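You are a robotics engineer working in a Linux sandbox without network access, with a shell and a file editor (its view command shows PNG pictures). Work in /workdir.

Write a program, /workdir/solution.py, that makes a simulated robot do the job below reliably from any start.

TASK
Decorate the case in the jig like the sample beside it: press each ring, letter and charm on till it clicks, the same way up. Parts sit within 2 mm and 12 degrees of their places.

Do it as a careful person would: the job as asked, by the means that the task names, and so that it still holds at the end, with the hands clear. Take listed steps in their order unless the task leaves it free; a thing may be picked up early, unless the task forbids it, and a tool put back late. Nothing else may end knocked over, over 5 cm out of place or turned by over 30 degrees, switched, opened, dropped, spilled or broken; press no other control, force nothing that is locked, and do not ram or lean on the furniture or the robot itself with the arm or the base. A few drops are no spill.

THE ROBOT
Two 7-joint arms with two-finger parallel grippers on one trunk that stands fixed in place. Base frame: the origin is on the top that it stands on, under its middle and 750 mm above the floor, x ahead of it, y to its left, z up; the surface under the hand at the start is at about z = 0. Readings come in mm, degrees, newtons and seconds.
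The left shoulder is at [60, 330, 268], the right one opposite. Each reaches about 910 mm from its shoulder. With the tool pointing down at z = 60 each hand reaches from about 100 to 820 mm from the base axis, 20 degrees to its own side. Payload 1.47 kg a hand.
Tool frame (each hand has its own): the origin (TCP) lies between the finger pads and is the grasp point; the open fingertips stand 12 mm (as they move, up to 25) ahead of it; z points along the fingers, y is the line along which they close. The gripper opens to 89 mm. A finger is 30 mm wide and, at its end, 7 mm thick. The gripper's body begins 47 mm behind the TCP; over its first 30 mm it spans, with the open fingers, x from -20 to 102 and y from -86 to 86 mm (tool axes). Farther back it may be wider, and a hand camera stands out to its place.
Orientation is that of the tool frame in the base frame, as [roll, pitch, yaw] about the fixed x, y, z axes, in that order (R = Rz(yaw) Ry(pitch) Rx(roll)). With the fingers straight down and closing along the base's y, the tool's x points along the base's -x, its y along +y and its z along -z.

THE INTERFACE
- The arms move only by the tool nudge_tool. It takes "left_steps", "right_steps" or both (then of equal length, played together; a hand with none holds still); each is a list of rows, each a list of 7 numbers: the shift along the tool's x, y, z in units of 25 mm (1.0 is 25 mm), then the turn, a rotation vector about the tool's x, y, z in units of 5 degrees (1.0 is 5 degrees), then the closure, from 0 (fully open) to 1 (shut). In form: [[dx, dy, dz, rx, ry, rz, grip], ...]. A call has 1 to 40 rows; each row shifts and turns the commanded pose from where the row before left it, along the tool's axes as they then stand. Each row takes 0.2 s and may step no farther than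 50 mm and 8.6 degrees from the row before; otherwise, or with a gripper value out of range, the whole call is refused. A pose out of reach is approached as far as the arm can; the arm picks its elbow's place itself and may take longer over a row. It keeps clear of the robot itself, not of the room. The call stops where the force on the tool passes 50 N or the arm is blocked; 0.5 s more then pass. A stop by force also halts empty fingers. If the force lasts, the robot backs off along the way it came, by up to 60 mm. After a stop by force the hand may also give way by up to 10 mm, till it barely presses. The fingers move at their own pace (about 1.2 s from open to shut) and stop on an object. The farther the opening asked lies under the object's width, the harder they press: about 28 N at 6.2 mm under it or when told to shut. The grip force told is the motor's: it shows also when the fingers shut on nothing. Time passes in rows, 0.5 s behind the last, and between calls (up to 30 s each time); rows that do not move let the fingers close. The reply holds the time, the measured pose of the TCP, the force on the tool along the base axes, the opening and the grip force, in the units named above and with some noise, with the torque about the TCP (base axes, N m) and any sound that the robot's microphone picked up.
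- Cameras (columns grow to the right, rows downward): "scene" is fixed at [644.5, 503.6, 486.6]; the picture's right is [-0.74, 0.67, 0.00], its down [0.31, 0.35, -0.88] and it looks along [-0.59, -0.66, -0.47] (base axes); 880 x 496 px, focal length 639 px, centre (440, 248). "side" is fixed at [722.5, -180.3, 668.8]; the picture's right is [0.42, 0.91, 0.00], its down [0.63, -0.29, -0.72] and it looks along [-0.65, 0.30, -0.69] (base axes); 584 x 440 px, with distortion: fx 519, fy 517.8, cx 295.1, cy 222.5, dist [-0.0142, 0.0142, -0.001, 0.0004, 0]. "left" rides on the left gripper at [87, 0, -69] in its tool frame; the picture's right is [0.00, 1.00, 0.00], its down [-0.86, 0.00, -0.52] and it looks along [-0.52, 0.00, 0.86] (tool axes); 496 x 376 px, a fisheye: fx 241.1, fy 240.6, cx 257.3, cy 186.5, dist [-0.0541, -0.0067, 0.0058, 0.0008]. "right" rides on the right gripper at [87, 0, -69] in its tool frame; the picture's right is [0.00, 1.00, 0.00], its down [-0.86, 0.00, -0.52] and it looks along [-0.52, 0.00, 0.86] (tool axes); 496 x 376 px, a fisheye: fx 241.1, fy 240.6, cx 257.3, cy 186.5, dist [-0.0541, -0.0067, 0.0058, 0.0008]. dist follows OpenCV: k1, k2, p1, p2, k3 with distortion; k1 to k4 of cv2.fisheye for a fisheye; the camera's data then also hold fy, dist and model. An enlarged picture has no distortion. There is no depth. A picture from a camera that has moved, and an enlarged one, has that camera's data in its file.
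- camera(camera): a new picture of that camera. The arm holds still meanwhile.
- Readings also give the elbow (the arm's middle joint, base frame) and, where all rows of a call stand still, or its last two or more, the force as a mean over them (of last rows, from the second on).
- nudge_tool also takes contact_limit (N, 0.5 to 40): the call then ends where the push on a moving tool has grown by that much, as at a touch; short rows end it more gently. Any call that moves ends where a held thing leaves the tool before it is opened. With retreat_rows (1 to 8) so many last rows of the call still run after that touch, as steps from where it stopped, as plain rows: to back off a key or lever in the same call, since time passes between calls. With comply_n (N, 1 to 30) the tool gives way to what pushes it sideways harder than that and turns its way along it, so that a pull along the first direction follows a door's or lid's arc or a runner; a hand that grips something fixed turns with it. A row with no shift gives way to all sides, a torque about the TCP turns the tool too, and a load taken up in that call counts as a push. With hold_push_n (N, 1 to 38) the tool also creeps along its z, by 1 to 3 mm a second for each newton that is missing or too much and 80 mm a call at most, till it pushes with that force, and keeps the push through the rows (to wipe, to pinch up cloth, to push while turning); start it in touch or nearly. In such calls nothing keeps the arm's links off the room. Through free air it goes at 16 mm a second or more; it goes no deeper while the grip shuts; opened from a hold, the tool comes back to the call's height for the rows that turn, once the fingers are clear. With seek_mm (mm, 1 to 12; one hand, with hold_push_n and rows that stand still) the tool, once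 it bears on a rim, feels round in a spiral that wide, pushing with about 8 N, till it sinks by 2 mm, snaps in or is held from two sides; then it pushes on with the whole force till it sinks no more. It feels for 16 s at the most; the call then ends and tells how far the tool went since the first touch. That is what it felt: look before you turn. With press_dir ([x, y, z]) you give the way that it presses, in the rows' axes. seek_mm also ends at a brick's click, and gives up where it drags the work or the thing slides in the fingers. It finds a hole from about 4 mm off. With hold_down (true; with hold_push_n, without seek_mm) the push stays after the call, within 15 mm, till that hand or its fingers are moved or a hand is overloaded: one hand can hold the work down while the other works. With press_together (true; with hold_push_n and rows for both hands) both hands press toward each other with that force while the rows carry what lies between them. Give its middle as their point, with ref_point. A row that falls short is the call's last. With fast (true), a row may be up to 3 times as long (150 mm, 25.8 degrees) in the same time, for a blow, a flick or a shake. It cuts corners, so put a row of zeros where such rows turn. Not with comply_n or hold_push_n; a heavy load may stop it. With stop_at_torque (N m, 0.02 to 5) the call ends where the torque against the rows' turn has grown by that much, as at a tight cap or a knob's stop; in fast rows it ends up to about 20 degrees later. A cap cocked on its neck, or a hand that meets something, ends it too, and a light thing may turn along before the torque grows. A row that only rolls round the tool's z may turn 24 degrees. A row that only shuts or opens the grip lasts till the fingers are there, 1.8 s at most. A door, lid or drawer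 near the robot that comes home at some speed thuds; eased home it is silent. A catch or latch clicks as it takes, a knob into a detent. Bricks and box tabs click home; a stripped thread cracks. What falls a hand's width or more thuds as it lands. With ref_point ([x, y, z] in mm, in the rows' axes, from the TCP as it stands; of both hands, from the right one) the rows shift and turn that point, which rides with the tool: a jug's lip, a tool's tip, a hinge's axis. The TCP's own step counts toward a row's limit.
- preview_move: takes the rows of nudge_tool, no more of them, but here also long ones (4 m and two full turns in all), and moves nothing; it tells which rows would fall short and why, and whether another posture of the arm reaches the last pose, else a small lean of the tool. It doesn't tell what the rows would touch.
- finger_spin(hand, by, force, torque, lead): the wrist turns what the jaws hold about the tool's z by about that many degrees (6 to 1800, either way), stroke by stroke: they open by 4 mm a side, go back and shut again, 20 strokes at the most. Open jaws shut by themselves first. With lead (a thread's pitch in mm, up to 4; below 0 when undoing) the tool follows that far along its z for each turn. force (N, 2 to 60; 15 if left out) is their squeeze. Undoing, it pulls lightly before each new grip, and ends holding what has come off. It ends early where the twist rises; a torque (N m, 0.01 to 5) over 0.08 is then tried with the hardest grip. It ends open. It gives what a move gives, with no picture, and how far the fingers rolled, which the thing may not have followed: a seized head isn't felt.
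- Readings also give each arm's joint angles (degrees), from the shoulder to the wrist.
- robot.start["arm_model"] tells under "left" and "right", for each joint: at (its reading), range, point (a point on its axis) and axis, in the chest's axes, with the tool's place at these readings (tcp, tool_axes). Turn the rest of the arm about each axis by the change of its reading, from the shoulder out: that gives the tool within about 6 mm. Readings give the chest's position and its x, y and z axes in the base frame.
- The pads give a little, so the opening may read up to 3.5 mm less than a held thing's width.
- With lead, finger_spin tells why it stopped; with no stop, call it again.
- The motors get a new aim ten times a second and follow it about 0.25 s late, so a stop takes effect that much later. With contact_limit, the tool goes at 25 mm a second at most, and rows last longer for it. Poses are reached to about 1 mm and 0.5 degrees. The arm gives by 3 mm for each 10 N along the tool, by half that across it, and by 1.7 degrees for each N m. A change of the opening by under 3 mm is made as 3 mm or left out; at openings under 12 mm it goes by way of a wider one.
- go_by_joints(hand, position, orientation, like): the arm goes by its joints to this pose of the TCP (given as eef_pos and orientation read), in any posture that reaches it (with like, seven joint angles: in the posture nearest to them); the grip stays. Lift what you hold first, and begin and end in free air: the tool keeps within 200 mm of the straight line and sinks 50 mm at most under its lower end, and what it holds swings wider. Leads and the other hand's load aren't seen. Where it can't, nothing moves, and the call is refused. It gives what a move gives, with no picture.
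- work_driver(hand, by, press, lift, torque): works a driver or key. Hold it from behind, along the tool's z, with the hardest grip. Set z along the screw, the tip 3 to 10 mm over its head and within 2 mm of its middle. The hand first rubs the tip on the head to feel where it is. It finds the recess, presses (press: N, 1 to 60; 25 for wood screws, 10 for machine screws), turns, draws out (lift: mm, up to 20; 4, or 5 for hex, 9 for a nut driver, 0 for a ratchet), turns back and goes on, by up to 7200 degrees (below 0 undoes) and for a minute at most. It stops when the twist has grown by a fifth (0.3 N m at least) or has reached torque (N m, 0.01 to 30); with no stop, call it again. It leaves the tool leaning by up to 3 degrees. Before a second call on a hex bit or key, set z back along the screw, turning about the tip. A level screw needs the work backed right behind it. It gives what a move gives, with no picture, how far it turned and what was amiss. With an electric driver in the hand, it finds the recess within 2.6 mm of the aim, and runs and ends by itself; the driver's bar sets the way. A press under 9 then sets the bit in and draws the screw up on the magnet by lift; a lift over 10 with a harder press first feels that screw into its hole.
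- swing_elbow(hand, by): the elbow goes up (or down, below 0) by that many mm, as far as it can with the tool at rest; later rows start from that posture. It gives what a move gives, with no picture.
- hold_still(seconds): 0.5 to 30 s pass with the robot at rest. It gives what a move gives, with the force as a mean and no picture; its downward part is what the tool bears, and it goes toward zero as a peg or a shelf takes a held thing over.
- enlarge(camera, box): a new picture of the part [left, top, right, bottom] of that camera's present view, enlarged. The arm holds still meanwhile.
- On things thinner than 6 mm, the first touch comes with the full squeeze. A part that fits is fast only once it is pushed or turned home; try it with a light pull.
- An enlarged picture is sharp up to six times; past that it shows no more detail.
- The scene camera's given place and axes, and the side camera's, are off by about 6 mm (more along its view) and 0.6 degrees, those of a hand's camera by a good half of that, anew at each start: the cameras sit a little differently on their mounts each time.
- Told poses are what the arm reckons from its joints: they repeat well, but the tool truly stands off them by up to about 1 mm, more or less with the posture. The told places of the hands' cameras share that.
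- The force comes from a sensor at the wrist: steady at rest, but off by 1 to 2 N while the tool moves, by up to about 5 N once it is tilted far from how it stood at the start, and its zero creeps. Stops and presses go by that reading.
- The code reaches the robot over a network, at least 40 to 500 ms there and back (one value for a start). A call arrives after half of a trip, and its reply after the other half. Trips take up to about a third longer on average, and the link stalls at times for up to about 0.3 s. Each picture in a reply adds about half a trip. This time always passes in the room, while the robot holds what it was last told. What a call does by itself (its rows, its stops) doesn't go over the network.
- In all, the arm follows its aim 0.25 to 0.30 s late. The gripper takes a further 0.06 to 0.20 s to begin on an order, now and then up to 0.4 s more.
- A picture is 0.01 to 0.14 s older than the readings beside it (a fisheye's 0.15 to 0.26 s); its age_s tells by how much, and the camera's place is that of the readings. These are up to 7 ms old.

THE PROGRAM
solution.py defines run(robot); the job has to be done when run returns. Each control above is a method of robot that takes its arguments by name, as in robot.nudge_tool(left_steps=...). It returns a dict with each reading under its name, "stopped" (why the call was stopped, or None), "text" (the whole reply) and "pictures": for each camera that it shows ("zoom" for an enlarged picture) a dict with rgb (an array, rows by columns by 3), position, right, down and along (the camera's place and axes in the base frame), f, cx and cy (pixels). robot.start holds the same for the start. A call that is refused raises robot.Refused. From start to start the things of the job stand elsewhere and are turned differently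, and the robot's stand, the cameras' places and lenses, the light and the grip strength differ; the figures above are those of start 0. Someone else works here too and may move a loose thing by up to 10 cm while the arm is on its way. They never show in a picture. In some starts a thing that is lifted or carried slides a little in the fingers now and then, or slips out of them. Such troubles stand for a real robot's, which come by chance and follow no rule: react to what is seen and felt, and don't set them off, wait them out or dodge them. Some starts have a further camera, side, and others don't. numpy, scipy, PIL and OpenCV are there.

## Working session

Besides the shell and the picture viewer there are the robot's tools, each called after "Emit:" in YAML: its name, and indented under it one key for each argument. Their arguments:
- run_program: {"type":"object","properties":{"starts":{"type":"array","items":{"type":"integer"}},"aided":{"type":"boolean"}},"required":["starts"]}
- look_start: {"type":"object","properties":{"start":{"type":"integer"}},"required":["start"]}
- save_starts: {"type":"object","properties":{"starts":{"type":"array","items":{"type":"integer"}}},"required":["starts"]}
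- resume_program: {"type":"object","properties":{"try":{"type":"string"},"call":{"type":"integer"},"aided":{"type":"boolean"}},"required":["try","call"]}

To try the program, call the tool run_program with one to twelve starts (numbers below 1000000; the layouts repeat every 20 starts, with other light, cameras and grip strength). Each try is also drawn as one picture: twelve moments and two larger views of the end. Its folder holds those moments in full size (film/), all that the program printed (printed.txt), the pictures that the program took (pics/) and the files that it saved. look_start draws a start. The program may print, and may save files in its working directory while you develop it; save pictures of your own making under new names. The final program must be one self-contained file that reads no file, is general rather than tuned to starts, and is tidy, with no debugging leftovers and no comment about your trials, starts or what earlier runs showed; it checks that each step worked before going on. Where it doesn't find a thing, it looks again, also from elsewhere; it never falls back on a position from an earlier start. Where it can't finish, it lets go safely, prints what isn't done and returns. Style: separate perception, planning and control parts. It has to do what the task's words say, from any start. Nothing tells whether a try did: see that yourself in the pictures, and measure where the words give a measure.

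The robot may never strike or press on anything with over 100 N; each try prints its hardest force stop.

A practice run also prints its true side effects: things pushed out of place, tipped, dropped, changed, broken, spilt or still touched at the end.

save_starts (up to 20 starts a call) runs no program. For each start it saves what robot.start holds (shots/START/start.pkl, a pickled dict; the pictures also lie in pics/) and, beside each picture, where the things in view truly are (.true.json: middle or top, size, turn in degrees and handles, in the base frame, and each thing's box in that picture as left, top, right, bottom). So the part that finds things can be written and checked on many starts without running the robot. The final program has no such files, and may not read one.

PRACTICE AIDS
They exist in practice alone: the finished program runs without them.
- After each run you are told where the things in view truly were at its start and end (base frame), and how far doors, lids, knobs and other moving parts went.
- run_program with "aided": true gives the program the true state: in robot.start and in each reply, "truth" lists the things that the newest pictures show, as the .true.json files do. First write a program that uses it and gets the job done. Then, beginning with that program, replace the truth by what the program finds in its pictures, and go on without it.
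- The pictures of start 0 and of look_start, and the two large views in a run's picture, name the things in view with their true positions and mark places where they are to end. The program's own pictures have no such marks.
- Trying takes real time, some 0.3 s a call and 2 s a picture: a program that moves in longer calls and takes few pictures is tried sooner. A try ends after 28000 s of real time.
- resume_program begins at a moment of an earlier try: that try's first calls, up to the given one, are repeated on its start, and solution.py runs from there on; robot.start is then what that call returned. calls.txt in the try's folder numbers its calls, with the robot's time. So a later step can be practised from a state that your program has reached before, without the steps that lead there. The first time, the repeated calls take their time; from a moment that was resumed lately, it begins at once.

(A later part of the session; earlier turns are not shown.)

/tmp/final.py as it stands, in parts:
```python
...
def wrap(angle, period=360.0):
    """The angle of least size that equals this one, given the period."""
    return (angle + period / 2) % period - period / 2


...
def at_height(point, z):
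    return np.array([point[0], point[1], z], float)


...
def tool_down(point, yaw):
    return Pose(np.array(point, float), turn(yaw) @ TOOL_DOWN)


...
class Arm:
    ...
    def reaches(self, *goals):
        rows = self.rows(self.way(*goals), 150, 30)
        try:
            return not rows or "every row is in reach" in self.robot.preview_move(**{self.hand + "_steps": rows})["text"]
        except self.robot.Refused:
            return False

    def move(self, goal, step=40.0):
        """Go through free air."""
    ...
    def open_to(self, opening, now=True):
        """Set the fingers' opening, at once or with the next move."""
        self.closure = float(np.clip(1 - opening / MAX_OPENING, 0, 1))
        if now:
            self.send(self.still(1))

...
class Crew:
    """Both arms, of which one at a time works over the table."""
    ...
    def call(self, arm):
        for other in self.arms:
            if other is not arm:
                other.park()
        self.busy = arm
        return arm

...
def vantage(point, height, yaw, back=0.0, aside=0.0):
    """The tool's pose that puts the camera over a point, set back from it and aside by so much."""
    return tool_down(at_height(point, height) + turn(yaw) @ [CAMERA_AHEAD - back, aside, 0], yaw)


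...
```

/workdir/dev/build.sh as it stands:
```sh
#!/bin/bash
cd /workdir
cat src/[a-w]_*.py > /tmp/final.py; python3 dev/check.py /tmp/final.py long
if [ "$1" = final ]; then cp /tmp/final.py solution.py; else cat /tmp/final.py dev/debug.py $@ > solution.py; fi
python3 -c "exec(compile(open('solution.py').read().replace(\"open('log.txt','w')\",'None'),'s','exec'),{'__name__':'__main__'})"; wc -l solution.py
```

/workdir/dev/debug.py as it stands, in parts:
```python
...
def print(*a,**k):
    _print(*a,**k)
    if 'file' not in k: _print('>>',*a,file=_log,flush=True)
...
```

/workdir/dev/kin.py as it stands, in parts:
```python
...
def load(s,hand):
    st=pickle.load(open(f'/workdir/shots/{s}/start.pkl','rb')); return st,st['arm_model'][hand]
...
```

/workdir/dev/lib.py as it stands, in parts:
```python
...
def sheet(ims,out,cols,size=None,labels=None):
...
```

```bash
cd /workdir && for r in 017 018 019; do echo == $r; cut -c1-260 runs/${r}_start7/printed.txt | head -50; done; cat dev/reach.py
```

```text
== 017
shoulders [ 60. 330.   0.] [  60. -330.    0.] [-0.1, -0.0, 267.8]
left (171, -267) 
left (172, -219) 
far [ 199.8 -650.4  349.7] [-35.8, -297.9, 547.9]
left (171, -267) 
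left (172, -219) 
back [  60.  -700.3  299.5] [-4.9, -279.0, 554.1]
left (171, -267) 
left (172, -219) 
right (171, -267) 
right (172, -219) 
== 018
staged 13.2 [ 251.6 -155.3  229.4] -138 [14.8, -47.6, 22.3, 152.4, 16.9, 73.8, -16.6] [-123.1, -358.0, 501.1] None
flipped 17.9 [ 252.5 -155.   229.6] 42 [-14.6, -17.4, 46.1, 128.8, -166.0, -64.2, -18.2] [18.9, -280.0, 559.1] None
time: 17.9
left_eef_pos: [310.5, 449.8, 300.0]
left_orientation: [-180.0, 0.1, -0.1]
left_contact_force: [-0.2, -0.6, 0.5]
left_moment: [0.08, -0.03, -0.01]
left_grip_width: 27.5
left_grip_force: 0.1
left_joint angles: [-7.8, -41.4, -12.7, 139.2, -8.5, 81.6, -16.2]
left_elbow: [-94.9, 320.0, 522.0]

right (171, -267) 53 -180
right (172, -219) 53 -180 -60 -30 90 120 150
right (207, -111) 53 -180 -150 -120 -90 -60 -30 0 30 60 90 120 150
right (333, -156) 53 -180 -150 -120 -90 -60 -30 0 30 60 90 120 150
right (171, -180) 125 -180 -150 -120 -90 -60 -30 0 60 90 120 150
right (171, -354) 125 
(207, -24) 38.5 [207.5 -24.3 124.9] -90 [-51.1, -50.8, 87.8, 127.4, -123.8, -69.0, 97.0] [-41.2, -120.9, 454.9] None
(171, -180) 40.7 [ 170.8 -179.8  125.1] -90 [-30.7, -46.9, 57.2, 157.9, -135.4, -61.2, 80.3] [-85.1, -193.1, 489.0] None
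(171, -267) 43.6 [ 170.6 -267.4   74.9] -90 [7.5, -22.0, 16.0, 166.6, -169.9, -34.9, 104.0] [-3.8, -324.3, 559.0] None
(171, -267) 45.0 [ 170.9 -267.    65.7] -90 [7.1, -19.7, 16.6, 167.0, -169.8, -32.3, 104.1] [7.0, -321.2, 560.9] None
(207, -111) 47.5 [ 207.8 -111.2   75.4] -90 [-58.5, -12.8, 107.0, 140.5, -159.8, -37.3, 122.8] [60.8, -235.9, 550.2] None
(333, -156) 49.5 [ 332.7 -156.1   74.7] -90 [-97.1, -24.3, 118.2, 129.0, -148.3, -43.4, 89.3] [123.9, -192.9, 525.0] None
the right arm didn't arrive (out of reach)
(172, -219) 52.6 [ 183.  -214.7   74.7] -90 [-20.5, -22.0, 50.0, 160.7, -151.8, -37.5, 94.3] [-0.0, -265.0, 552.1] None
the right arm didn't arrive (out of reach)
(172, -219) 57.7 [ 176.  -217.2   74.7] 24 [13.6, -14.8, 25.0, 160.1, -168.9, -33.9, 5.1] [26.8, -315.1, 562.9] None
Traceback (most recent call last):
  File "solution.py", line 1327, in run
    flip()
    ~~~~^^
  File "solution.py", line 1314, in flip
    arm.move(tool_down(p,heading(d)+180*(not flipped))); st('staged')
    ~~~~~~~~^^^^^^^^^^^^^^^^^^^^^^^^^^^^^^^^^^^^^^^^^^^
  File "solution.py", line 762, in move
    raise Setback(f"the {self.hand} arm didn't arrive ({stopped or 'out of reach'})")
<run_path>.Setback: the right arm didn't arrive (out of reach)
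== 019
heart 90 ['ok', 'ok', 'ok', " row 12 (row 12: the arm would meet the robot's body; short by 12.0 mm and 0.0 degrees; another posture of the arm reaches"]
heart -90 [" row 8, 9, 10 (row 8: the arm would meet the robot's body; short by 60.0 mm and 0.0 degrees; another posture of the arm re", " row 10, 11, 12, 13 (row 10: the arm would meet the robot's body; short by 36.0 mm and 0.0 degrees; another posture of the
heart 180 [" row 9, 10, 11 (row 9: the arm would meet the robot's body; short by 28.0 mm and 0.0 degrees; another posture of the arm r", " row 12, 13, 14, 15 (row 12: the arm would meet the robot's body; short by 54.0 mm and 0.0 degrees; another posture of the
   FAILED [ 171. -267.   75.] the right arm didn't arrive (out of reach)
   back FAILED
star 90 ['ok', 'ok', 'ok', 'ok']
star 162 [" row 8 (row 8: the arm would meet the robot's body; short by 43.0 mm and 0.0 degrees; another posture of the arm reaches t", " row 10 (row 10: the arm would meet the robot's body; short by 48.0 mm and 0.0 degrees; another posture of the arm reaches"
star -126 [" row 9, 10, 11 (row 9: the arm would meet the robot's body; short by 22.0 mm and 0.0 degrees; another posture of the arm r", " row 12, 13, 14 (row 12: the arm would meet the robot's body; short by 58.0 mm and 0.0 degrees; another posture of the arm
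star -90 [" row 9 (row 9: the arm would meet the robot's body; short by 54.0 mm and 0.0 degrees; another posture of the arm reaches t", " row 13 (row 13: the arm would meet the robot's body; short by 58.0 mm and 0.0 degrees; another posture of the arm reaches"
star -18 [" row 8 (row 8: the arm would meet the robot's body; short by 11.0 mm and 0.0 degrees; another posture of the arm reaches t", " row 13 (row 13: the arm would meet the robot's body; short by 22.0 mm and 0.0 degrees; another posture of the arm reaches"
star 54 [" row 6, 7, 8, 9 (row 6: the arm would meet the robot's body; short by 12.0 mm and 0.0 degrees; another posture of the arm ", " row 10, 11, 12, 13 (row 10: the arm would meet the robot's body; short by 12.0 mm and 0.0 degrees; another posture of the",
def run(robot):
    arms={h:Arm(robot,h) for h in HANDS}
    for a in arms.values():
        s=np.sign(a.shoulder[1]); a.move([313,s*448,300])
    for a in arms.values():
        s=np.sign(a.shoulder[1]); a.move([313,s*448,300],180)
    for h,a in arms.items():
        s=np.sign(a.shoulder[1])
        a.move([300,-200,120],180,opening=28)
        pts=[(170,-267),(170,-260),(172,-219),(220,-317)]
        for p in pts:
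            res=[]
            for y in range(-150,181,30):
                goal=Pose(np.array([*p,52.]),turn(y)@TOOL_DOWN)
                swing = wrap(heading(goal.p[:2] - a.shoulder) - heading(a.aim.p[:2] - a.shoulder))
                wrist = a.wrist_sense * a.reading[h + "_joint angles"][6] - swing
                spin = wrap(y - a.yaw)
                if abs(wrist + spin) > 180: spin -= 360 * np.sign(wrist + spin)
                r=robot.preview_move(**{h+'_steps':a.rows_to(goal,spin,40)})
                ok='every row' in r['text']
                res.append(f'{y}:'+('ok' if ok else '--'))
                if not ok and y in(90,-90) and p[1]!=-260: print('   ',p,y,r['text'][r['text'].find('('):][:300])
            print(h,p,round(np.linalg.norm(p-a.shoulder)),' '.join(res))
        if h=='left':
            for y in (-90,):
                a.move([300,-200,120],y); a.move([170,-267,85],y); print(a.tool.p,a.reading['text'][-300:]); robot.camera(camera='scene'); a.aim=a.tool
                a.move([300,-200,120],y)
        a.move([313,s*448,300],180)
```

```bash
cd /workdir && cut -c1-200 runs/019_start7/log.txt | head -70; python3 - <<'EOF'
import pickle,numpy as np
np.set_printoptions(precision=1,suppress=True,linewidth=200)
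for s in range(20):
    st=pickle.load(open(f'shots/{s}/start.pkl','rb'))
    m=st['arm_model']
    print(s,np.array(st['chest position']),np.array(m['left']['point'][0]),np.array(m['right']['point'][0]),np.array(m['right']['point'][1]))
print(m['right']['range'])
EOF
```

```text
   staged [ 281.6 -128.4  200.1] -138 [11.7, -36.9, 27.6, 150.7, 18.0, 64.1, -15.9] ["right joints allow a turn about the tool's z of: [220.0, -240.0]"]
   goj [ 281.6 -128.2  200.2] 42 [-29.4, -4.5, 68.5, 123.6, -175.0, -58.3, -5.7] []
>> heart 90 ['ok', 'ok', 'ok', " row 12 (row 12: the arm would meet the robot's body; short by 12.0 mm and 0.0 degrees; another posture of the arm reaches"]
   heart [ 281.9 -128.3  199.9] 90 [-23.2, -3.5, 63.2, 123.5, -176.4, -58.2, -51.9] ["right joints allow a turn about the tool's z of: [290.0, -120.0]"]
   heart [206.8 -24.4 124.6] 90 [-58.0, -25.6, 108.3, 122.9, -149.2, -53.0, -57.7] ["right joints allow a turn about the tool's z of: [180.0, -140.0]"]
   heart [ 170.9 -180.1  124.3] 90 [-8.5, -27.8, 46.6, 154.2, -153.4, -49.0, -73.6] ["right joints allow a turn about the tool's z of: [20.0, -130.0]"]
   heart [ 170.6 -266.9   74.4] 90 [2.0, -22.6, 19.4, 166.9, -167.0, -35.2, -80.7] ["right joints allow a turn about the tool's z of: [10.0, 0.0]"]
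   heart [ 170.7 -266.9   65.3] 90 [1.7, -20.4, 20.0, 167.2, -167.1, -32.6, -80.4] ["right joints allow a turn about the tool's z of: [10.0, 0.0]"]
   heart [ 171.1 -266.7   75. ] 90 [2.0, -22.6, 19.4, 166.8, -167.0, -35.2, -80.6] ["right joints allow a turn about the tool's z of: [10.0, 0.0]"]
   heart [ 207.1 -111.1   75. ] 90 [-59.0, -12.7, 107.5, 140.6, -159.6, -37.2, -57.7] ["right joints allow a turn about the tool's z of: [220.0, -130.0]"]
   heart [ 207.1 -111.5   65.5] 90 [-62.4, -14.2, 110.1, 141.3, -156.7, -36.0, -60.9] ["right joints allow a turn about the tool's z of: [220.0, -130.0]"]
   goj [ 281.5 -128.3  199.7] 42 [-30.9, -5.5, 69.2, 123.9, -173.7, -58.1, -7.5] []
>> heart -90 [" row 8, 9, 10 (row 8: the arm would meet the robot's body; short by 60.0 mm and 0.0 degrees; another posture of the arm re", " row 10, 11, 12, 13 (row 10: the arm would meet the robot's
   goj [ 281.6 -128.3  199.7] 42 [-31.0, -5.5, 69.3, 123.9, -173.7, -58.1, -7.6] []
>> heart 180 [" row 9, 10, 11 (row 9: the arm would meet the robot's body; short by 28.0 mm and 0.0 degrees; another posture of the arm r", " row 12, 13, 14, 15 (row 12: the arm would meet the robot's
   heart [ 281.7 -128.4  199.8] -180 [-22.4, -3.6, 62.5, 123.6, -176.4, -58.1, -141.9] ["right joints allow a turn about the tool's z of: [360.0, -30.0]"]
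   heart [ 119.9 -111.   125.3] -180 [-7.1, -29.4, 64.3, 147.5, -145.8, -51.6, -148.9] ["right joints allow a turn about the tool's z of: [190.0, -60.0]"]
>>    FAILED [ 171. -267.   75.] the right arm didn't arrive (out of reach)
   FAIL [ 173.6 -258.    74.9] -164 [-14.3, -25.1, 32.7, 166.7, -157.1, -37.0, 161.7] ["right joints allow a turn about the tool's z of: [0.0, -100.0]"]
>>    back FAILED
   FAIL [ 174.  -257.4  129.3] -164 [-0.5, -31.8, 21.2, 161.7, -165.3, -49.4, 172.4] ["right joints allow a turn about the tool's z of: [0.0, -150.0]"]
   goj [ 281.7 -128.5  200.5] 42 [-29.0, -4.6, 68.1, 123.6, -174.9, -58.3, -6.2] []
>> star 90 ['ok', 'ok', 'ok', 'ok']
   star [ 281.7 -127.9  200.1] 90 [-23.8, -3.4, 63.9, 123.4, -176.4, -58.3, -51.9] ["right joints allow a turn about the tool's z of: [290.0, -120.0]"]
   star [333.2 -68.9 124.9] 90 [-89.9, -29.4, 119.0, 113.5, -148.8, -55.6, -76.6] ["right joints allow a turn about the tool's z of: [280.0, -120.0]"]
   star [ 172.1 -131.8  125. ] 90 [-16.2, -24.2, 62.0, 146.7, -151.3, -48.9, -66.1] ["right joints allow a turn about the tool's z of: [290.0, -140.0]"]
   star [ 171.4 -218.7   74.5] 90 [-10.8, -22.1, 42.7, 162.5, -154.6, -36.7, -81.0] ["right joints allow a turn about the tool's z of: [10.0, -120.0]"]
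   star [ 171.9 -218.3   65. ] 90 [-11.9, -19.6, 44.5, 162.8, -154.9, -33.9, -80.2] ["right joints allow a turn about the tool's z of: [10.0, -120.0]"]
   star [ 171.7 -218.6   74.7] 90 [-10.7, -22.1, 42.5, 162.6, -154.7, -36.7, -81.0] ["right joints allow a turn about the tool's z of: [10.0, -120.0]"]
   star [ 332.9 -156.4   74.2] 90 [-97.8, -24.5, 118.7, 128.8, -148.2, -43.6, -90.8] ["right joints allow a turn about the tool's z of: [300.0, -110.0]"]
   star [ 333.1 -155.9   65.9] 90 [-99.1, -25.5, 120.0, 129.2, -146.7, -42.6, -92.2] ["right joints allow a turn about the tool's z of: [300.0, -110.0]"]
   goj [ 282.3 -128.2  200. ] 42 [-30.5, -5.2, 69.0, 123.7, -174.1, -58.1, -6.7] []
>> star 162 [" row 8 (row 8: the arm would meet the robot's body; short by 43.0 mm and 0.0 degrees; another posture of the arm reaches t", " row 10 (row 10: the arm would meet the robot's body; short 
   star [ 282.  -128.   200.2] 162 [-24.2, -3.4, 64.3, 123.4, -176.4, -58.3, -123.9] ["right joints allow a turn about the tool's z of: [360.0, -50.0]"]
   star [ 250.  -128.9  125.2] 162 [-49.7, -8.5, 90.9, 134.9, -168.1, -45.5, -129.2] ["right joints allow a turn about the tool's z of: [200.0, -50.0]"]
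   star [ 172.  -219.    75.1] 162 [-11.9, -22.4, 43.6, 162.5, -154.2, -37.0, -153.6] ["right joints allow a turn about the tool's z of: [20.0, -50.0]"]
   star [ 171.8 -219.    64.8] 162 [-13.0, -19.9, 45.4, 162.8, -154.6, -34.1, -152.8] ["right joints allow a turn about the tool's z of: [10.0, -50.0]"]
   star [ 171.8 -219.2   75.4] 162 [-11.6, -22.4, 43.3, 162.5, -154.3, -37.0, -153.5] ["right joints allow a turn about the tool's z of: [20.0, -50.0]"]
   star [ 332.8 -155.5   74.5] 162 [-99.8, -23.3, 121.6, 128.3, -150.3, -43.1, -160.7] ["right joints allow a turn about the tool's z of: [360.0, -40.0]"]
   star [ 332.6 -155.7   65.7] 162 [-101.1, -24.3, 122.8, 128.9, -148.8, -42.0, -162.2] ["right joints allow a turn about the tool's z of: [360.0, -40.0]"]
   goj [ 281.6 -128.2  200.5] 42 [-29.3, -5.2, 67.9, 123.7, -174.2, -58.2, -6.7] []
>> star -126 [" row 9, 10, 11 (row 9: the arm would meet the robot's body; short by 22.0 mm and 0.0 degrees; another posture of the arm r", " row 12, 13, 14 (row 12: the arm would meet the robot's bod
   goj [ 281.5 -128.3  200.4] 42 [-29.3, -5.2, 67.9, 123.8, -174.2, -58.1, -6.8] []
>> star -90 [" row 9 (row 9: the arm would meet the robot's body; short by 54.0 mm and 0.0 degrees; another posture of the arm reaches t", " row 13 (row 13: the arm would meet the robot's body; short 
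   goj [ 281.5 -128.3  200.4] 42 [-29.3, -5.2, 67.9, 123.8, -174.2, -58.1, -6.8] []
>> star -18 [" row 8 (row 8: the arm would meet the robot's body; short by 11.0 mm and 0.0 degrees; another posture of the arm reaches t", " row 13 (row 13: the arm would meet the robot's body; short 
   goj [ 281.5 -128.3  200.4] 42 [-29.3, -5.2, 67.9, 123.8, -174.2, -58.1, -6.8] []
>> star 54 [" row 6, 7, 8, 9 (row 6: the arm would meet the robot's body; short by 12.0 mm and 0.0 degrees; another posture of the arm ", " row 10, 11, 12, 13 (row 10: the arm would meet the robot's b
   goj [ 282.  -127.9  199.7] -138 [12.9, -36.2, 26.5, 150.5, 17.2, 63.9, -15.3] []
   parked [ 309.8 -450.5  299.4] 180 [-13.3, -40.8, -9.0, 139.5, -5.8, 81.0, -19.2] ["right joints allow a turn about the tool's z of: [290.0, -240.0]"]
0 [  0.2  -0.2 268.1] [ 60. 330.   0.] [  60. -330.    0.] [  60. -330.    0.]
1 [  0.   0. 268.] [ 60. 330.   0.] [  60. -330.    0.] [  60. -330.    0.]
2 [ -0.2  -0.  268. ] [ 60. 330.   0.] [  60. -330.    0.] [  60. -330.    0.]
3 [  0.1  -0.1 267.9] [ 60. 330.   0.] [  60. -330.    0.] [  60. -330.    0.]
4 [ -0.2   0.  268. ] [ 60. 330.   0.] [  60. -330.    0.] [  60. -330.    0.]
5 [ -0.   -0.  268.1] [ 60. 330.   0.] [  60. -330.    0.] [  60. -330.    0.]
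6 [ -0.  -0. 268.] [ 60. 330.   0.] [  60. -330.    0.] [  60. -330.    0.]
7 [ -0.1  -0.  267.8] [ 60. 330.   0.] [  60. -330.    0.] [  60. -330.    0.]
8 [  0.1  -0.1 267.9] [ 60. 330.   0.] [  60. -330.    0.] [  60. -330.    0.]
9 [  0.1   0.1 268. ] [ 60. 330.   0.] [  60. -330.    0.] [  60. -330.    0.]
10 [  0.   -0.1 268. ] [ 60. 330.   0.] [  60. -330.    0.] [  60. -330.    0.]
11 [ -0.1  -0.1 268.1] [ 60. 330.   0.] [  60. -330.    0.] [  60. -330.    0.]
12 [  0.1  -0.  268. ] [ 60. 330.   0.] [  60. -330.    0.] [  60. -330.    0.]
13 [  0.1   0.1 267.9] [ 60. 330.   0.] [  60. -330.    0.] [  60. -330.    0.]
14 [ -0.1  -0.  268. ] [ 60. 330.   0.] [  60. -330.    0.] [  60. -330.    0.]
15 [  0.1   0.  268. ] [ 60. 330.   0.] [  60. -330.    0.] [  60. -330.    0.]
16 [ -0.    0.1 268.1] [ 60. 330.   0.] [  60. -330.    0.] [  60. -330.    0.]
17 [  0.   0. 268.] [ 60. 330.   0.] [  60. -330.    0.] [  60. -330.    0.]
18 [ -0.   -0.2 268.1] [ 60. 330.   0.] [  60. -330.    0.] [  60. -330.    0.]
19 [  0.1  -0.1 267.9] [ 60. 330.   0.] [  60. -330.    0.] [  60. -330.    0.]
[[-175.0, 175.0], [-116.0, 118.0], [-175.0, 175.0], [-3.0, 181.0], [-175.0, 175.0], [-95.0, 178.0], [-175.0, 175.0]]
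```

```bash
cd /workdir && grep -h "PICK.*\(heart\|star\)" runs/015_start3/log.txt runs/016_start4/log.txt runs/014_start3/log.txt runs/016_start2/log.txt| cut -c1-200; grep -h -A3 "^left\|(171\|(170" runs/009_start3/printed.txt runs/010_start3/printed.txt | cut -c1-420 | head -40; grep -c . runs/017_start7/log.txt; cut -c1-330 runs/017_start7/log.txt | head -30
```

```text
PICK the heart at (-68, 24) mm from the case's middle left yaw -90 dir 0 off 3.5 part [ 170.19 -267.16   33.65] -0.1 view 140 t666 F [-0.1, 0.0, 0.0] w 16.3 CLICK
PICK the star at (58, -22) mm from the case's middle left yaw 162 dir 72 off 0 part [ 170.52 -219.14   33.25] -0.1 view 160 t832 F [-0.3, 0.1, -0.3] w 19.6 CLICK
PICK the heart at (-63, 28) mm from the case's middle left yaw 90 dir 0 off 3.5 part [ 222.03 -316.85   33.93] 0.2 view 137 t592 F [0.1, -0.9, -0.8] w 16.8 CLICK
PICK the star at (63, -16) mm from the case's middle left yaw 54 dir 144 off 0 part [ 222.11 -269.03   33.77] 0.2 view 157 t726 F [0.3, -0.9, -0.9] w 19.5 CLICK
    (170, -267) 0 ['stopped', 'text'] left hand would fall short: row 19, 20, 21, 22, 23 (row 19: the arm would meet the robot's body; short by 11.0 mm and 7.0 degrees; no clear posture reaches the last pose from here; it does with the tool turned by [-15.0, 0.0, 0.0] degrees about the base axes)
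    (170, -267) 90 ['stopped', 'text'] left hand would fall short: row 12 (row 12: the arm would meet the robot's body; short by 11.0 mm and 4.0 degrees; no clear posture reaches the last pose from here)
    (170, -267) -90 ['stopped', 'text'] left hand would fall short: row 12 (row 12: the arm would meet the other arm; short by 10.0 mm and 3.0 degrees; no clear posture reaches the last pose from here)
left (170, -267) 607 ['--', '--', 'ok', '--']
left (172, -219) 560 ['ok', 'ok', 'ok', 'ok']
left (221, -267) 618 ['ok', 'ok', 'ok', 'ok']
    (220, -317) 0 ['stopped', 'text'] left hand would fall short: row 20, 21, 22, 23 (row 20: the arm would meet the robot's body; short by 4.0 mm and 2.0 degrees; no clear posture reaches the last pose from here; it does with the tool turned by [-11.0, 11.0, 0.0] degrees about the base axes)
left (220, -317) 666 ['--', 'ok', 'ok', 'ok']
left (271, -317) 681 ['ok', 'ok', 'ok', 'ok']
left (171, -5) 353 ['ok', 'ok', 'ok', 'ok']
left (171, 45) 306 ['ok', 'ok', 'ok', 'ok']
left (221, 145) 245 ['ok', 'ok', 'ok', 'ok']
left (371, 145) 362 ['ok', 'ok', 'ok', 'ok']
left (371, -317) 718 ['ok', 'ok', 'ok', 'ok']
left (130, -230) 564 ['--', '--', '--', '--']
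left (130, -100) 436 ['ok', 'ok', 'ok', 'ok']
left (130, 0) 337 ['ok', 'ok', 'ok', 'ok']
left (130, 100) 240 ['ok', 'ok', 'ok', 'ok']
left (150, -350) 686 ['--', '--', '--', '--']
left (150, -420) 755 ['--', '--', '--', '--']
left (420, 200) 383 ['ok', 'ok', 'ok', 'ok']
right (170, -267) 127 ['--', '--', '--', '--']
right (172, -219) 158 ['--', '--', '--', '--']
right (221, -267) 173 ['ok', 'ok', 'ok', 'ok']
right (220, -317) 161 ['--', '--', '--', '--']
--
right (171, -5) 343 ['ok', 'ok', 'ok', 'ok']
right (171, 45) 391 ['ok', 'ok', 'ok', 'ok']
right (221, 145) 502 ['ok', 'ok', 'ok', 'ok']
right (371, 145) 568 ['ok', 'ok', 'ok', 'ok']
right (371, -317) 311 ['ok', 'ok', 'ok', 'ok']
--
    (170, -267) -90 (row 12: the arm would meet the other arm; short by 10.0 mm and 6.0 degrees; another posture of the arm reaches the last pose)
left (170, -267) 607 -150:ok -120:ok -90:-- -60:-- -30:-- 0:-- 30:-- 60:-- 90:ok 120:-- 150:ok 180:ok
left (170, -260) 600 -150:ok -120:ok -90:-- -60:-- -30:-- 0:-- 30:-- 60:-- 90:ok 120:-- 150:ok 180:ok
left (172, -219) 560 -150:ok -120:ok -90:ok -60:ok -30:ok 0:ok 30:-- 60:-- 90:ok 120:ok 150:ok 180:ok
left (220, -317) 666 -150:ok -120:ok -90:ok -60:ok -30:-- 0:-- 30:-- 60:ok 90:ok 120:ok 150:ok 180:ok
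[ 170.8 -267.    86. ] rip_width: 88.7
right_grip_force: 0.0
right_joint angles: [-9.7, -40.7, -11.0, 139.1, -7.3, 81.2, -16.9]
203
>> shoulders [ 60. 330.   0.] [  60. -330.    0.] [-0.1, -0.0, 267.8]
left (171, -267) -180 6 left hand would fall short: row 4, 5, 6 (row 4: the arm would meet the other arm; short by 30.0 mm and 19.0 degrees; no clear posture reaches the last pose from here; it does with the tool turned by [-11.0, 11.0, 0.0] degrees about the base axes)
left (171, -267) -165 6 left hand would fall short: row 4, 5, 6 (row 4: the arm would meet the other arm; short by 30.0 mm and 23.0 degrees; no clear posture reaches the last pose from here; it does with the tool turned by [-13.0, 8.0, 0.0] degrees about the base axes)
left (171, -267) -150 7 left hand would fall short: row 5, 6, 7 (row 5: the arm would meet the other arm; short by 30.0 mm and 26.0 degrees; no clear posture reaches the last pose from here; it does with the tool turned by [-14.0, 4.0, 0.0] degrees about the base axes)
left (171, -267) -135 7 left hand would fall short: row 5, 6, 7 (row 5: the arm would meet the other arm; short by 30.0 mm and 28.0 degrees; no clear posture reaches the last pose from here; it does with the tool turned by [11.0, 11.0, 0.0] degrees about the base axes)
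left (171, -267) -120 8 left hand would fall short: row 5, 6, 7, 8 (row 5: the arm would meet the other arm; short by 7.0 mm and 7.0 degrees; no clear posture reaches the last pose from here; it does with the tool turned by [8.0, 13.0, 0.0] degrees about the base axes)
left (171, -267) -105 8 left hand would fall short: row 5, 6, 7, 8 (row 5: the arm would meet the other arm; short by 7.0 mm and 8.0 degrees; no clear posture reaches the last pose from here; it does with the tool turned by [4.0, 14.0, 0.0] degrees about the base axes)
left (171, -267) -90 9 left hand would fall short: row 6, 7, 8, 9 (row 6: the arm would meet the other arm; short by 10.0 mm and 13.0 degrees; no clear posture reaches the last pose from here; it does with the tool turned by [0.0, 15.0, 0.0] degrees about the base axes)
left (171, -267) -75 8 left hand would fall short: row 5, 6, 7, 8 (row 5: the arm would meet the other arm; short by 8.0 mm and 9.0 degrees; no clear posture reaches the last pose from here; it does with the tool turned by [-4.0, 14.0, 0.0] degrees about the base axes)
left (171, -267) -60 8 left hand would fall short: row 5, 6, 7, 8 (row 5: the arm would meet the other arm; short by 7.0 mm and 7.0 degrees; no clear posture reaches the last pose from here; it does with the tool turned by [-7.0, 13.0, 0.0] degrees about the base axes)
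left (171, -267) -45 7 left hand would fall short: row 5, 6, 7 (row 5: the arm would meet the other arm; short by 30.0 mm and 28.0 degrees; no clear posture reaches the last pose from here; it does with the tool turned by [-11.0, 11.0, 0.0] degrees about the base axes)
left (171, -267) -30 7 left hand would fall short: row 5, 6, 7 (row 5: the arm would meet the other arm; short by 31.0 mm and 26.0 degrees; no clear posture reaches the last pose from here; it does with the tool turned by [-13.0, 8.0, 0.0] degrees about the base axes)
left (171, -267) -15 6 left hand would fall short: row 4, 5, 6 (row 4: the arm would meet the other arm; short by 30.0 mm and 23.0 degrees; no clear posture reaches the last pose from here; it does with the tool turned by [-14.0, 4.0, 0.0] degrees about the base axes)
left (171, -267) 0 6 left hand would fall short: row 3, 4, 5, 6 (row 3: the arm would meet the other arm; short by 11.0 mm and 7.0 degrees; no clear posture reaches the last pose from here; it does with the tool turned by [-11.0, 11.0, 0.0] degrees about the base axes)
left (171, -267) 15 5 left hand would fall short: row 3, 4, 5 (row 3: the arm would meet the other arm; short by 47.0 mm and 25.0 degrees; no clear posture reaches the last pose from here; it does with the tool turned by [-26.0, 15.0, 0.0] degrees about the base axes)
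left (171, -267) 30 5 left hand would fall short: row 3, 4, 5 (row 3: the arm would meet the robot's body; short by 47.0 mm and 20.0 degrees; no clear posture reaches the last pose from here; it does with the tool turned by [-15.0, 26.0, 0.0] degrees about the base axes)
left (171, -267) 45 4 left hand would fall short: row 2, 3, 4 (row 2: the arm would meet the robot's body; short by 41.0 mm and 14.0 degrees; no clear posture reaches the last pose from here; it does with the tool turned by [-21.0, 21.0, 0.0] degrees about the base axes)
left (171, -267) 60 4 left hand would fall short: row 2, 3, 4 (row 2: the arm would meet the other arm; short by 41.0 mm and 9.0 degrees; no clear posture reaches the last pose from here; it does with the tool turned by [-26.0, 15.0, 0.0] degrees about the base axes)
left (171, -267) 75 3 left hand would fall short: row 1, 2, 3 (row 1: the arm would meet the other arm; short by 49.0 mm and 5.0 degrees; no clear posture reaches the last pose from here; it does with the tool turned by [-14.0, 4.0, 0.0] degrees about the base axes)
left (171, -267) 90 3 left hand would fall short: row 1, 2, 3 (row 1: the arm would meet the other arm; short by 51.0 mm and 0.0 degrees; no clear posture reaches the last pose from here; it does with the tool turned by [-11.0, 11.0, 0.0] degrees about the base axes)
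left (171, -267) 105 3 left hand would fall short: row 1, 2, 3 (row 1: the arm would meet the other arm; short by 51.0 mm and 5.0 degrees; no clear posture reaches the last pose from here; it does with the tool turned by [-13.0, 8.0, 0.0] degrees about the base axes)
left (171, -267) 120 4 left hand would fall short: row 2, 3, 4 (row 2: the arm would meet the other arm; short by 51.0 mm and 11.0 degrees; no clear posture reaches the last pose from here; it does with the tool turned by [-7.0, 13.0, 0.0] degrees about the base axes)
left (171, -267) 135 4 left hand would fall short: row 2, 3, 4 (row 2: the arm would meet the other arm; short by 51.0 mm and 16.0 degrees; no clear posture reaches the last pose from here; it does with the tool turned by [-11.0, 11.0, 0.0] degrees about the base axes)
left (171, -267) 150 5 left hand would fall short: row 3, 4, 5 (row 3: the arm would meet the other arm; short by 42.0 mm and 18.0 degrees; no clear posture reaches the last pose from here; it does with the tool turned by [-13.0, 8.0, 0.0] degrees about the base axes)
left (171, -267) 165 5 left hand would fall short: row 3, 4, 5 (row 3: the arm would meet the other arm; short by 31.0 mm and 16.0 degrees; no clear posture reaches the last pose from here; it does with the tool turned by [-14.0, 4.0, 0.0] degrees about the base axes)
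>> left (171, -267) 
left (172, -219) -180 6 left hand would fall short: row 4, 5, 6 (row 4: the arm would meet the other arm; short by 10.0 mm and 8.0 degrees; no clear posture reaches the last pose from here; it does with the tool turned by [-15.0, 0.0, 0.0] degrees about the base axes)
left (172, -219) -165 6 left hand would fall short: row 4, 5, 6 (row 4: the arm would meet the other arm; short by 9.0 mm and 9.0 degrees; no clear posture reaches the last pose from here; it does with the tool turned by [-14.0, -4.0, 0.0] degrees about the base axes)
left (172, -219) -150 7 left hand would fall short: row 5, 6, 7 (row 5: the arm would meet the other arm; short by 10.0 mm and 11.0 degrees; no clear posture reaches the last pose from here; it does with the tool turned by [13.0, 7.0, 0.0] degrees about the base axes)
left (172, -219) -135 7 left hand would fall short: row 5, 6, 7 (row 5: the arm would meet the other arm; short by 9.0 mm and 12.0 degrees; no clear posture reaches the last pose from here; it does with the tool turned by [11.0, 11.0, 0.0] degrees about the base axes)
```

```bash
cd /workdir && python3 - <<'EOF'
import sys; sys.path.insert(0,'dev')
from lib import *
import pickle,cv2
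ims=[];lab=[]
for s in (3,4,7,6):
    st=pickle.load(open(f'shots/{s}/start.pkl','rb'))
    ims.append(st['pictures']['scene']['rgb']); lab.append(str(s))
    print(s,st['left_joint angles'],st['right_joint angles'],st['pictures']['scene']['position'])
sheet(ims,'/tmp/a.png',2,size=700,labels=lab)
EOF
grep -n "back\|far" -A2 runs/017_start7/log.txt | cut -c1-250 | head; grep "172, -219) \(90\|-90\)" runs/017_start7/log.txt | cut -c1-300
```

```text
3 [48.4, 7.2, 2.7, 91.0, -0.3, 81.9, -128.9] [-60.3, -31.2, 30.9, 127.0, 15.6, 80.8, 144.3] [ 781.4 -693.9  330.8]
4 [43.7, 2.7, 4.3, 96.1, -0.2, 81.3, -131.9] [-58.7, -33.6, 30.2, 130.6, 16.5, 79.7, 144.2] [600.8 503.3 377.5]
7 [45.4, 6.1, 5.0, 91.8, -0.6, 82.1, -129.5] [-67.7, -23.4, 34.3, 119.2, 13.1, 80.5, 142.2] [ 762.6 -788.3  324.1]
6 [49.0, -4.2, 6.2, 98.4, 0.5, 85.8, -124.9] [-59.6, -24.4, 21.8, 121.8, 9.0, 81.2, 139.0] [ 800.6 -743.3  335.4]
52:>> far [ 199.8 -650.4  349.7] [-35.8, -297.9, 547.9]
53-left (171, -267) -180 6 left hand would fall short: row 3, 4, 5, 6 (row 3: the arm would meet the other arm; short by 4.0 mm and 3.0 degrees; no clear posture reaches the last pose from here; it does with the tool turned by [-11.0, 11.0, 0.0] degr
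54-left (171, -267) -165 6 left hand would fall short: row 3, 4, 5, 6 (row 3: the arm would meet the other arm; short by 4.0 mm and 3.0 degrees; no clear posture reaches the last pose from here; it does with the tool turned by [-13.0, 8.0, 0.0] degre
--
103:>> back [  60.  -700.3  299.5] [-4.9, -279.0, 554.1]
104-left (171, -267) -180 6 left hand would fall short: row 3, 4, 5, 6 (row 3: the arm would meet the other arm; short by 34.0 mm and 22.0 degrees; no clear posture reaches the last pose from here; it does with the tool turned by [-11.0, 11.0, 0.0] d
105-left (171, -267) -165 6 left hand would fall short: row 3, 4, 5, 6 (row 3: the arm would meet the other arm; short by 34.0 mm and 25.0 degrees; no clear posture reaches the last pose from here; it does with the tool turned by [-13.0, 8.0, 0.0] de
left (172, -219) -90 9 left hand would fall short: row 7, 8, 9 (row 7: the arm would meet the other arm; short by 9.0 mm and 16.0 degrees; no clear posture reaches the last pose from here; it does with the tool turned by [0.0, 15.0, 0.0] degrees about the base axes)
left (172, -219) 90 3 left hand would fall short: row 1, 2, 3 (row 1: the arm would meet the other arm; short by 20.0 mm and 0.0 degrees; no clear posture reaches the last pose from here; it does with the tool turned by [-15.0, 0.0, 0.0] degrees about the base axes)
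left (172, -219) -90 9 left hand would fall short: row 7, 8, 9 (row 7: the arm would meet the other arm; short by 14.0 mm and 25.0 degrees; no clear posture reaches the last pose from here; it does with the tool turned by [0.0, 15.0, 0.0] degrees about the base axes)
left (172, -219) 90 3 left hand would fall short: row 1, 2, 3 (row 1: the arm would meet the other arm; short by 22.0 mm and 0.0 degrees; no clear posture reaches the last pose from here; it does with the tool turned by [-15.0, 0.0, 0.0] degrees about the base axes)
left (172, -219) -90 9 left hand would fall short: row 6, 7, 8, 9 (row 6: the arm would meet the other arm; short by 9.0 mm and 16.0 degrees; no clear posture reaches the last pose from here; it does with the tool turned by [0.0, 15.0, 0.0] degrees about the base axes)
left (172, -219) 90 3 left hand would fall short: row 1, 2, 3 (row 1: the arm would meet the other arm; short by 25.0 mm and 0.0 degrees; no clear posture reaches the last pose from here; it does with the tool turned by [-11.0, -11.0, 0.0] degrees about the base axes)
right (172, -219) -90 5 right hand would fall short: row 5 (row 5: joint 2, 4 at its end (1 is at the shoulder); short by 19.0 mm and 0.0 degrees; another posture of the arm reaches the last pose)
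right (172, -219) 90 6 right hand would fall short: row 5, 6 (row 5: joint 4, 7 at its end (1 is at the shoulder); short by 13.0 mm and 0.0 degrees; another posture of the arm reaches the last pose)
```

View /tmp/a.png

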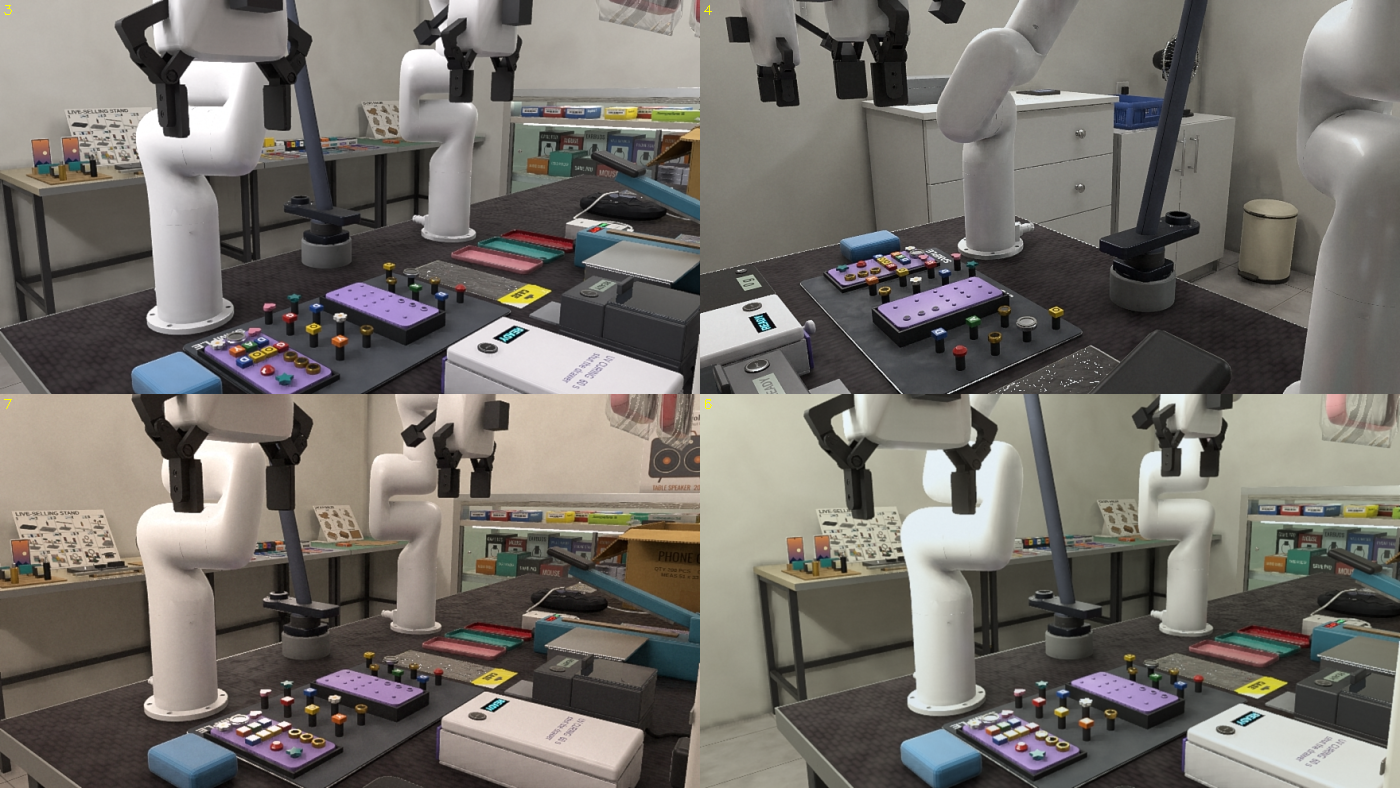

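```bash
cd /workdir && cat > dev/reach3.py <<'EOF'


def run(robot):
    crew=Crew(robot); L,R=crew.arms
    for a in crew.arms: a.open_to(28,now=False)
    def goj(g,like):
        R.reading=robot.go_by_joints(hand='right',position=g.p.tolist(),orientation=Rotation.from_matrix(g.R).as_euler('xyz',degrees=True).tolist(),like=like)
        R.aim=g
    crew.call(L)
    L.move(tool_down([271,-100,125],180))
    def test(tag):
        out=[]
        for name,src,dst,yaws in (('heart',(171,-267),(207,-111),(90,-90,180,0)),('star',(172,-219),(333,-156),(90,162,-126,-90,-54,18)),('h2',(221,-317),(257,-161),(90,-90)),('x',(150,-280),(257,-161),(90,-90,180))):
            for yaw in yaws:
                seq=[vantage(dst,125,yaw),tool_down([*src,75],yaw),tool_down([*src,53],yaw),tool_down([*src,75],yaw),tool_down([*dst,75],yaw),tool_down([*dst,54],yaw)]
                out.append(f"{name}{yaw}:{'ok' if L.reaches(*seq) else '--'}{'v' if L.reaches(vantage(src,125,yaw)) else ''}")
        print(tag,np.round(R.reading['right_joint angles']),R.reading['time'],' '.join(out))
    test('park')
    g=tool_down(at_height(R.shoulder+[360,-180,0],300),180)
    for j1 in (0,40,80,120,150,-60,-120,-170):
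        try:
            goj(g,[j1,0,wrap(-27-j1),105,0,100,0]); test(j1)
        except robot.Refused as e: print(j1,'refused',e)
EOF
dev/build.sh dev/reach3.py
```

```text
unused globals []
long lines [749, 875, 1190]
1316 solution.py
```

Emit:
run_program:
  starts: [7]

```text
start 7: the program ran to its end; ended at 88 s after 280 calls; force stops 0; side effects: none; picture: runs/020_start7/film.png
truly, at the start (base frame, mm): lens ring middle [271.0, -5.0, 29.0], turned -90.0 degrees; lens ring middle [221.0, -55.0, 29.0], turned -90.0 degrees; lens ring middle [321.0, -219.0, 29.0], turned -90.0 degrees; star charm middle [172.0, -219.0, 30.0], turned -90.0 degrees; gem charm middle [321.0, -5.0, 30.0], turned -90.0 degrees; red letter tile middle [221.0, -267.0, 30.0], turned -90.0 degrees; yellow letter tile middle [171.0, -5.0, 30.0], turned -90.0 degrees; yellow letter tile middle [271.0, -267.0, 30.0], turned -90.0 degrees; blue letter tile middle [321.0, -55.0, 30.0], turned -90.0 degrees; blue letter tile middle [221.0, -219.0, 30.0], turned -90.0 degrees; green letter tile middle [271.0, -55.0, 30.0], turned -90.0 degrees; orange letter tile middle [321.0, -267.0, 30.0], turned -90.0 degrees; heart charm middle [170.0, -267.0, 30.0], turned -90.0 degrees; finger ring holder middle [221.0, -5.0, 30.0], turned -90.0 degrees; flower charm middle [271.0, -219.0, 30.0], turned -90.0 degrees; print key middle [527.0, -28.0, 83.0], slid to -0.0 (shut 0.0, open 2.0)
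truly, at the end (base frame, mm): lens ring middle [271.0, -5.0, 29.0], turned -90.0 degrees; lens ring middle [221.0, -55.0, 29.0], turned -90.0 degrees; lens ring middle [321.0, -219.0, 29.0], turned -90.0 degrees; star charm middle [172.0, -219.0, 30.0], turned -90.0 degrees; gem charm middle [321.0, -5.0, 30.0], turned -90.0 degrees; red letter tile middle [221.0, -267.0, 30.0], turned -90.0 degrees; yellow letter tile middle [171.0, -5.0, 30.0], turned -90.0 degrees; yellow letter tile middle [271.0, -267.0, 30.0], turned -90.0 degrees; blue letter tile middle [321.0, -55.0, 30.0], turned -90.0 degrees; blue letter tile middle [221.0, -219.0, 30.0], turned -90.0 degrees; green letter tile middle [271.0, -55.0, 30.0], turned -90.0 degrees; orange letter tile middle [321.0, -267.0, 30.0], turned -90.0 degrees; heart charm middle [170.0, -267.0, 30.0], turned -90.0 degrees; finger ring holder middle [221.0, -5.0, 30.0], turned -90.0 degrees; flower charm middle [271.0, -219.0, 30.0], turned -90.0 degrees; studded case middle [271.0, -138.0, 27.0], turned -90.0 degrees
truly, parts that move: print key slides from 0 (shut) to 2 (open) mm: -0 at the start, -0 to -0 on the way, -0 at the end
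park [-25. -40.  -1. 140.  -0.  81. -25.] 5.9 heart90:--v heart-90:-- heart180:-- heart0:--v star90:--v star162:-- star-126:-- star-90:-- star-54:--v star18:--v h290:okv h2-90:ok x90:-- x-90:-- x180:--
0 [ 20. -20. -40. 120. -13.  76. -15.] 21.1 heart90:okv heart-90:ok heart180:ok heart0:--v star90:okv star162:ok star-126:ok star-90:ok star-54:okv star18:okv h290:okv h2-90:ok x90:--v x-90:-- x180:--
40 [ 27. -23. -45. 120. -16.  77. -12.] 28.8 heart90:okv heart-90:ok heart180:ok heart0:--v star90:okv star162:ok star-126:ok star-90:ok star-54:okv star18:okv h290:okv h2-90:ok x90:--v x-90:-- x180:--
80 [ 54. -42. -60. 118. -35.  86.   4.] 36.5 heart90:okv heart-90:ok heart180:ok heart0:--v star90:okv star162:okv star-126:ok star-90:ok star-54:okv star18:--v h290:okv h2-90:ok x90:--v x-90:-- x180:--
120 [ 113.   18. -145.  120.   11.   76.  -36.] 45.6 heart90:okv heart-90:ok heart180:ok heart0:--v star90:okv star162:okv star-126:ok star-90:ok star-54:okv star18:--v h290:okv h2-90:ok x90:--v x-90:-- x180:--
150 [ 108.   20. -141.  120.   12.   76.  -38.] 53.0 heart90:okv heart-90:ok heart180:ok heart0:--v star90:okv star162:okv star-126:ok star-90:ok star-54:okv star18:--v h290:okv h2-90:ok x90:--v x-90:-- x180:--
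-60 [-35. -15.   8. 120.   2.  74. -28.] 63.5 heart90:--v heart-90:-- heart180:-- heart0:--v star90:--v star162:-- star-126:-- star-90:-- star-54:--v star18:--v h290:okv h2-90:ok x90:-- x-90:-- x180:--
-120 [-133.   34.  122.  119.  -28.   82.   -1.] 73.1 heart90:okv heart-90:ok heart180:ok heart0:--v star90:okv star162:okv star-126:ok star-90:ok star-54:okv star18:okv h290:okv h2-90:ok x90:--v x-90:-- x180:--
-170 [-158.   21.  139.  120.  -14.   76.  -14.] 81.1 heart90:okv heart-90:ok heart180:ok heart0:--v star90:okv star162:okv star-126:ok star-90:ok star-54:okv star18:okv h290:okv h2-90:ok x90:--v x-90:-- x180:--
```

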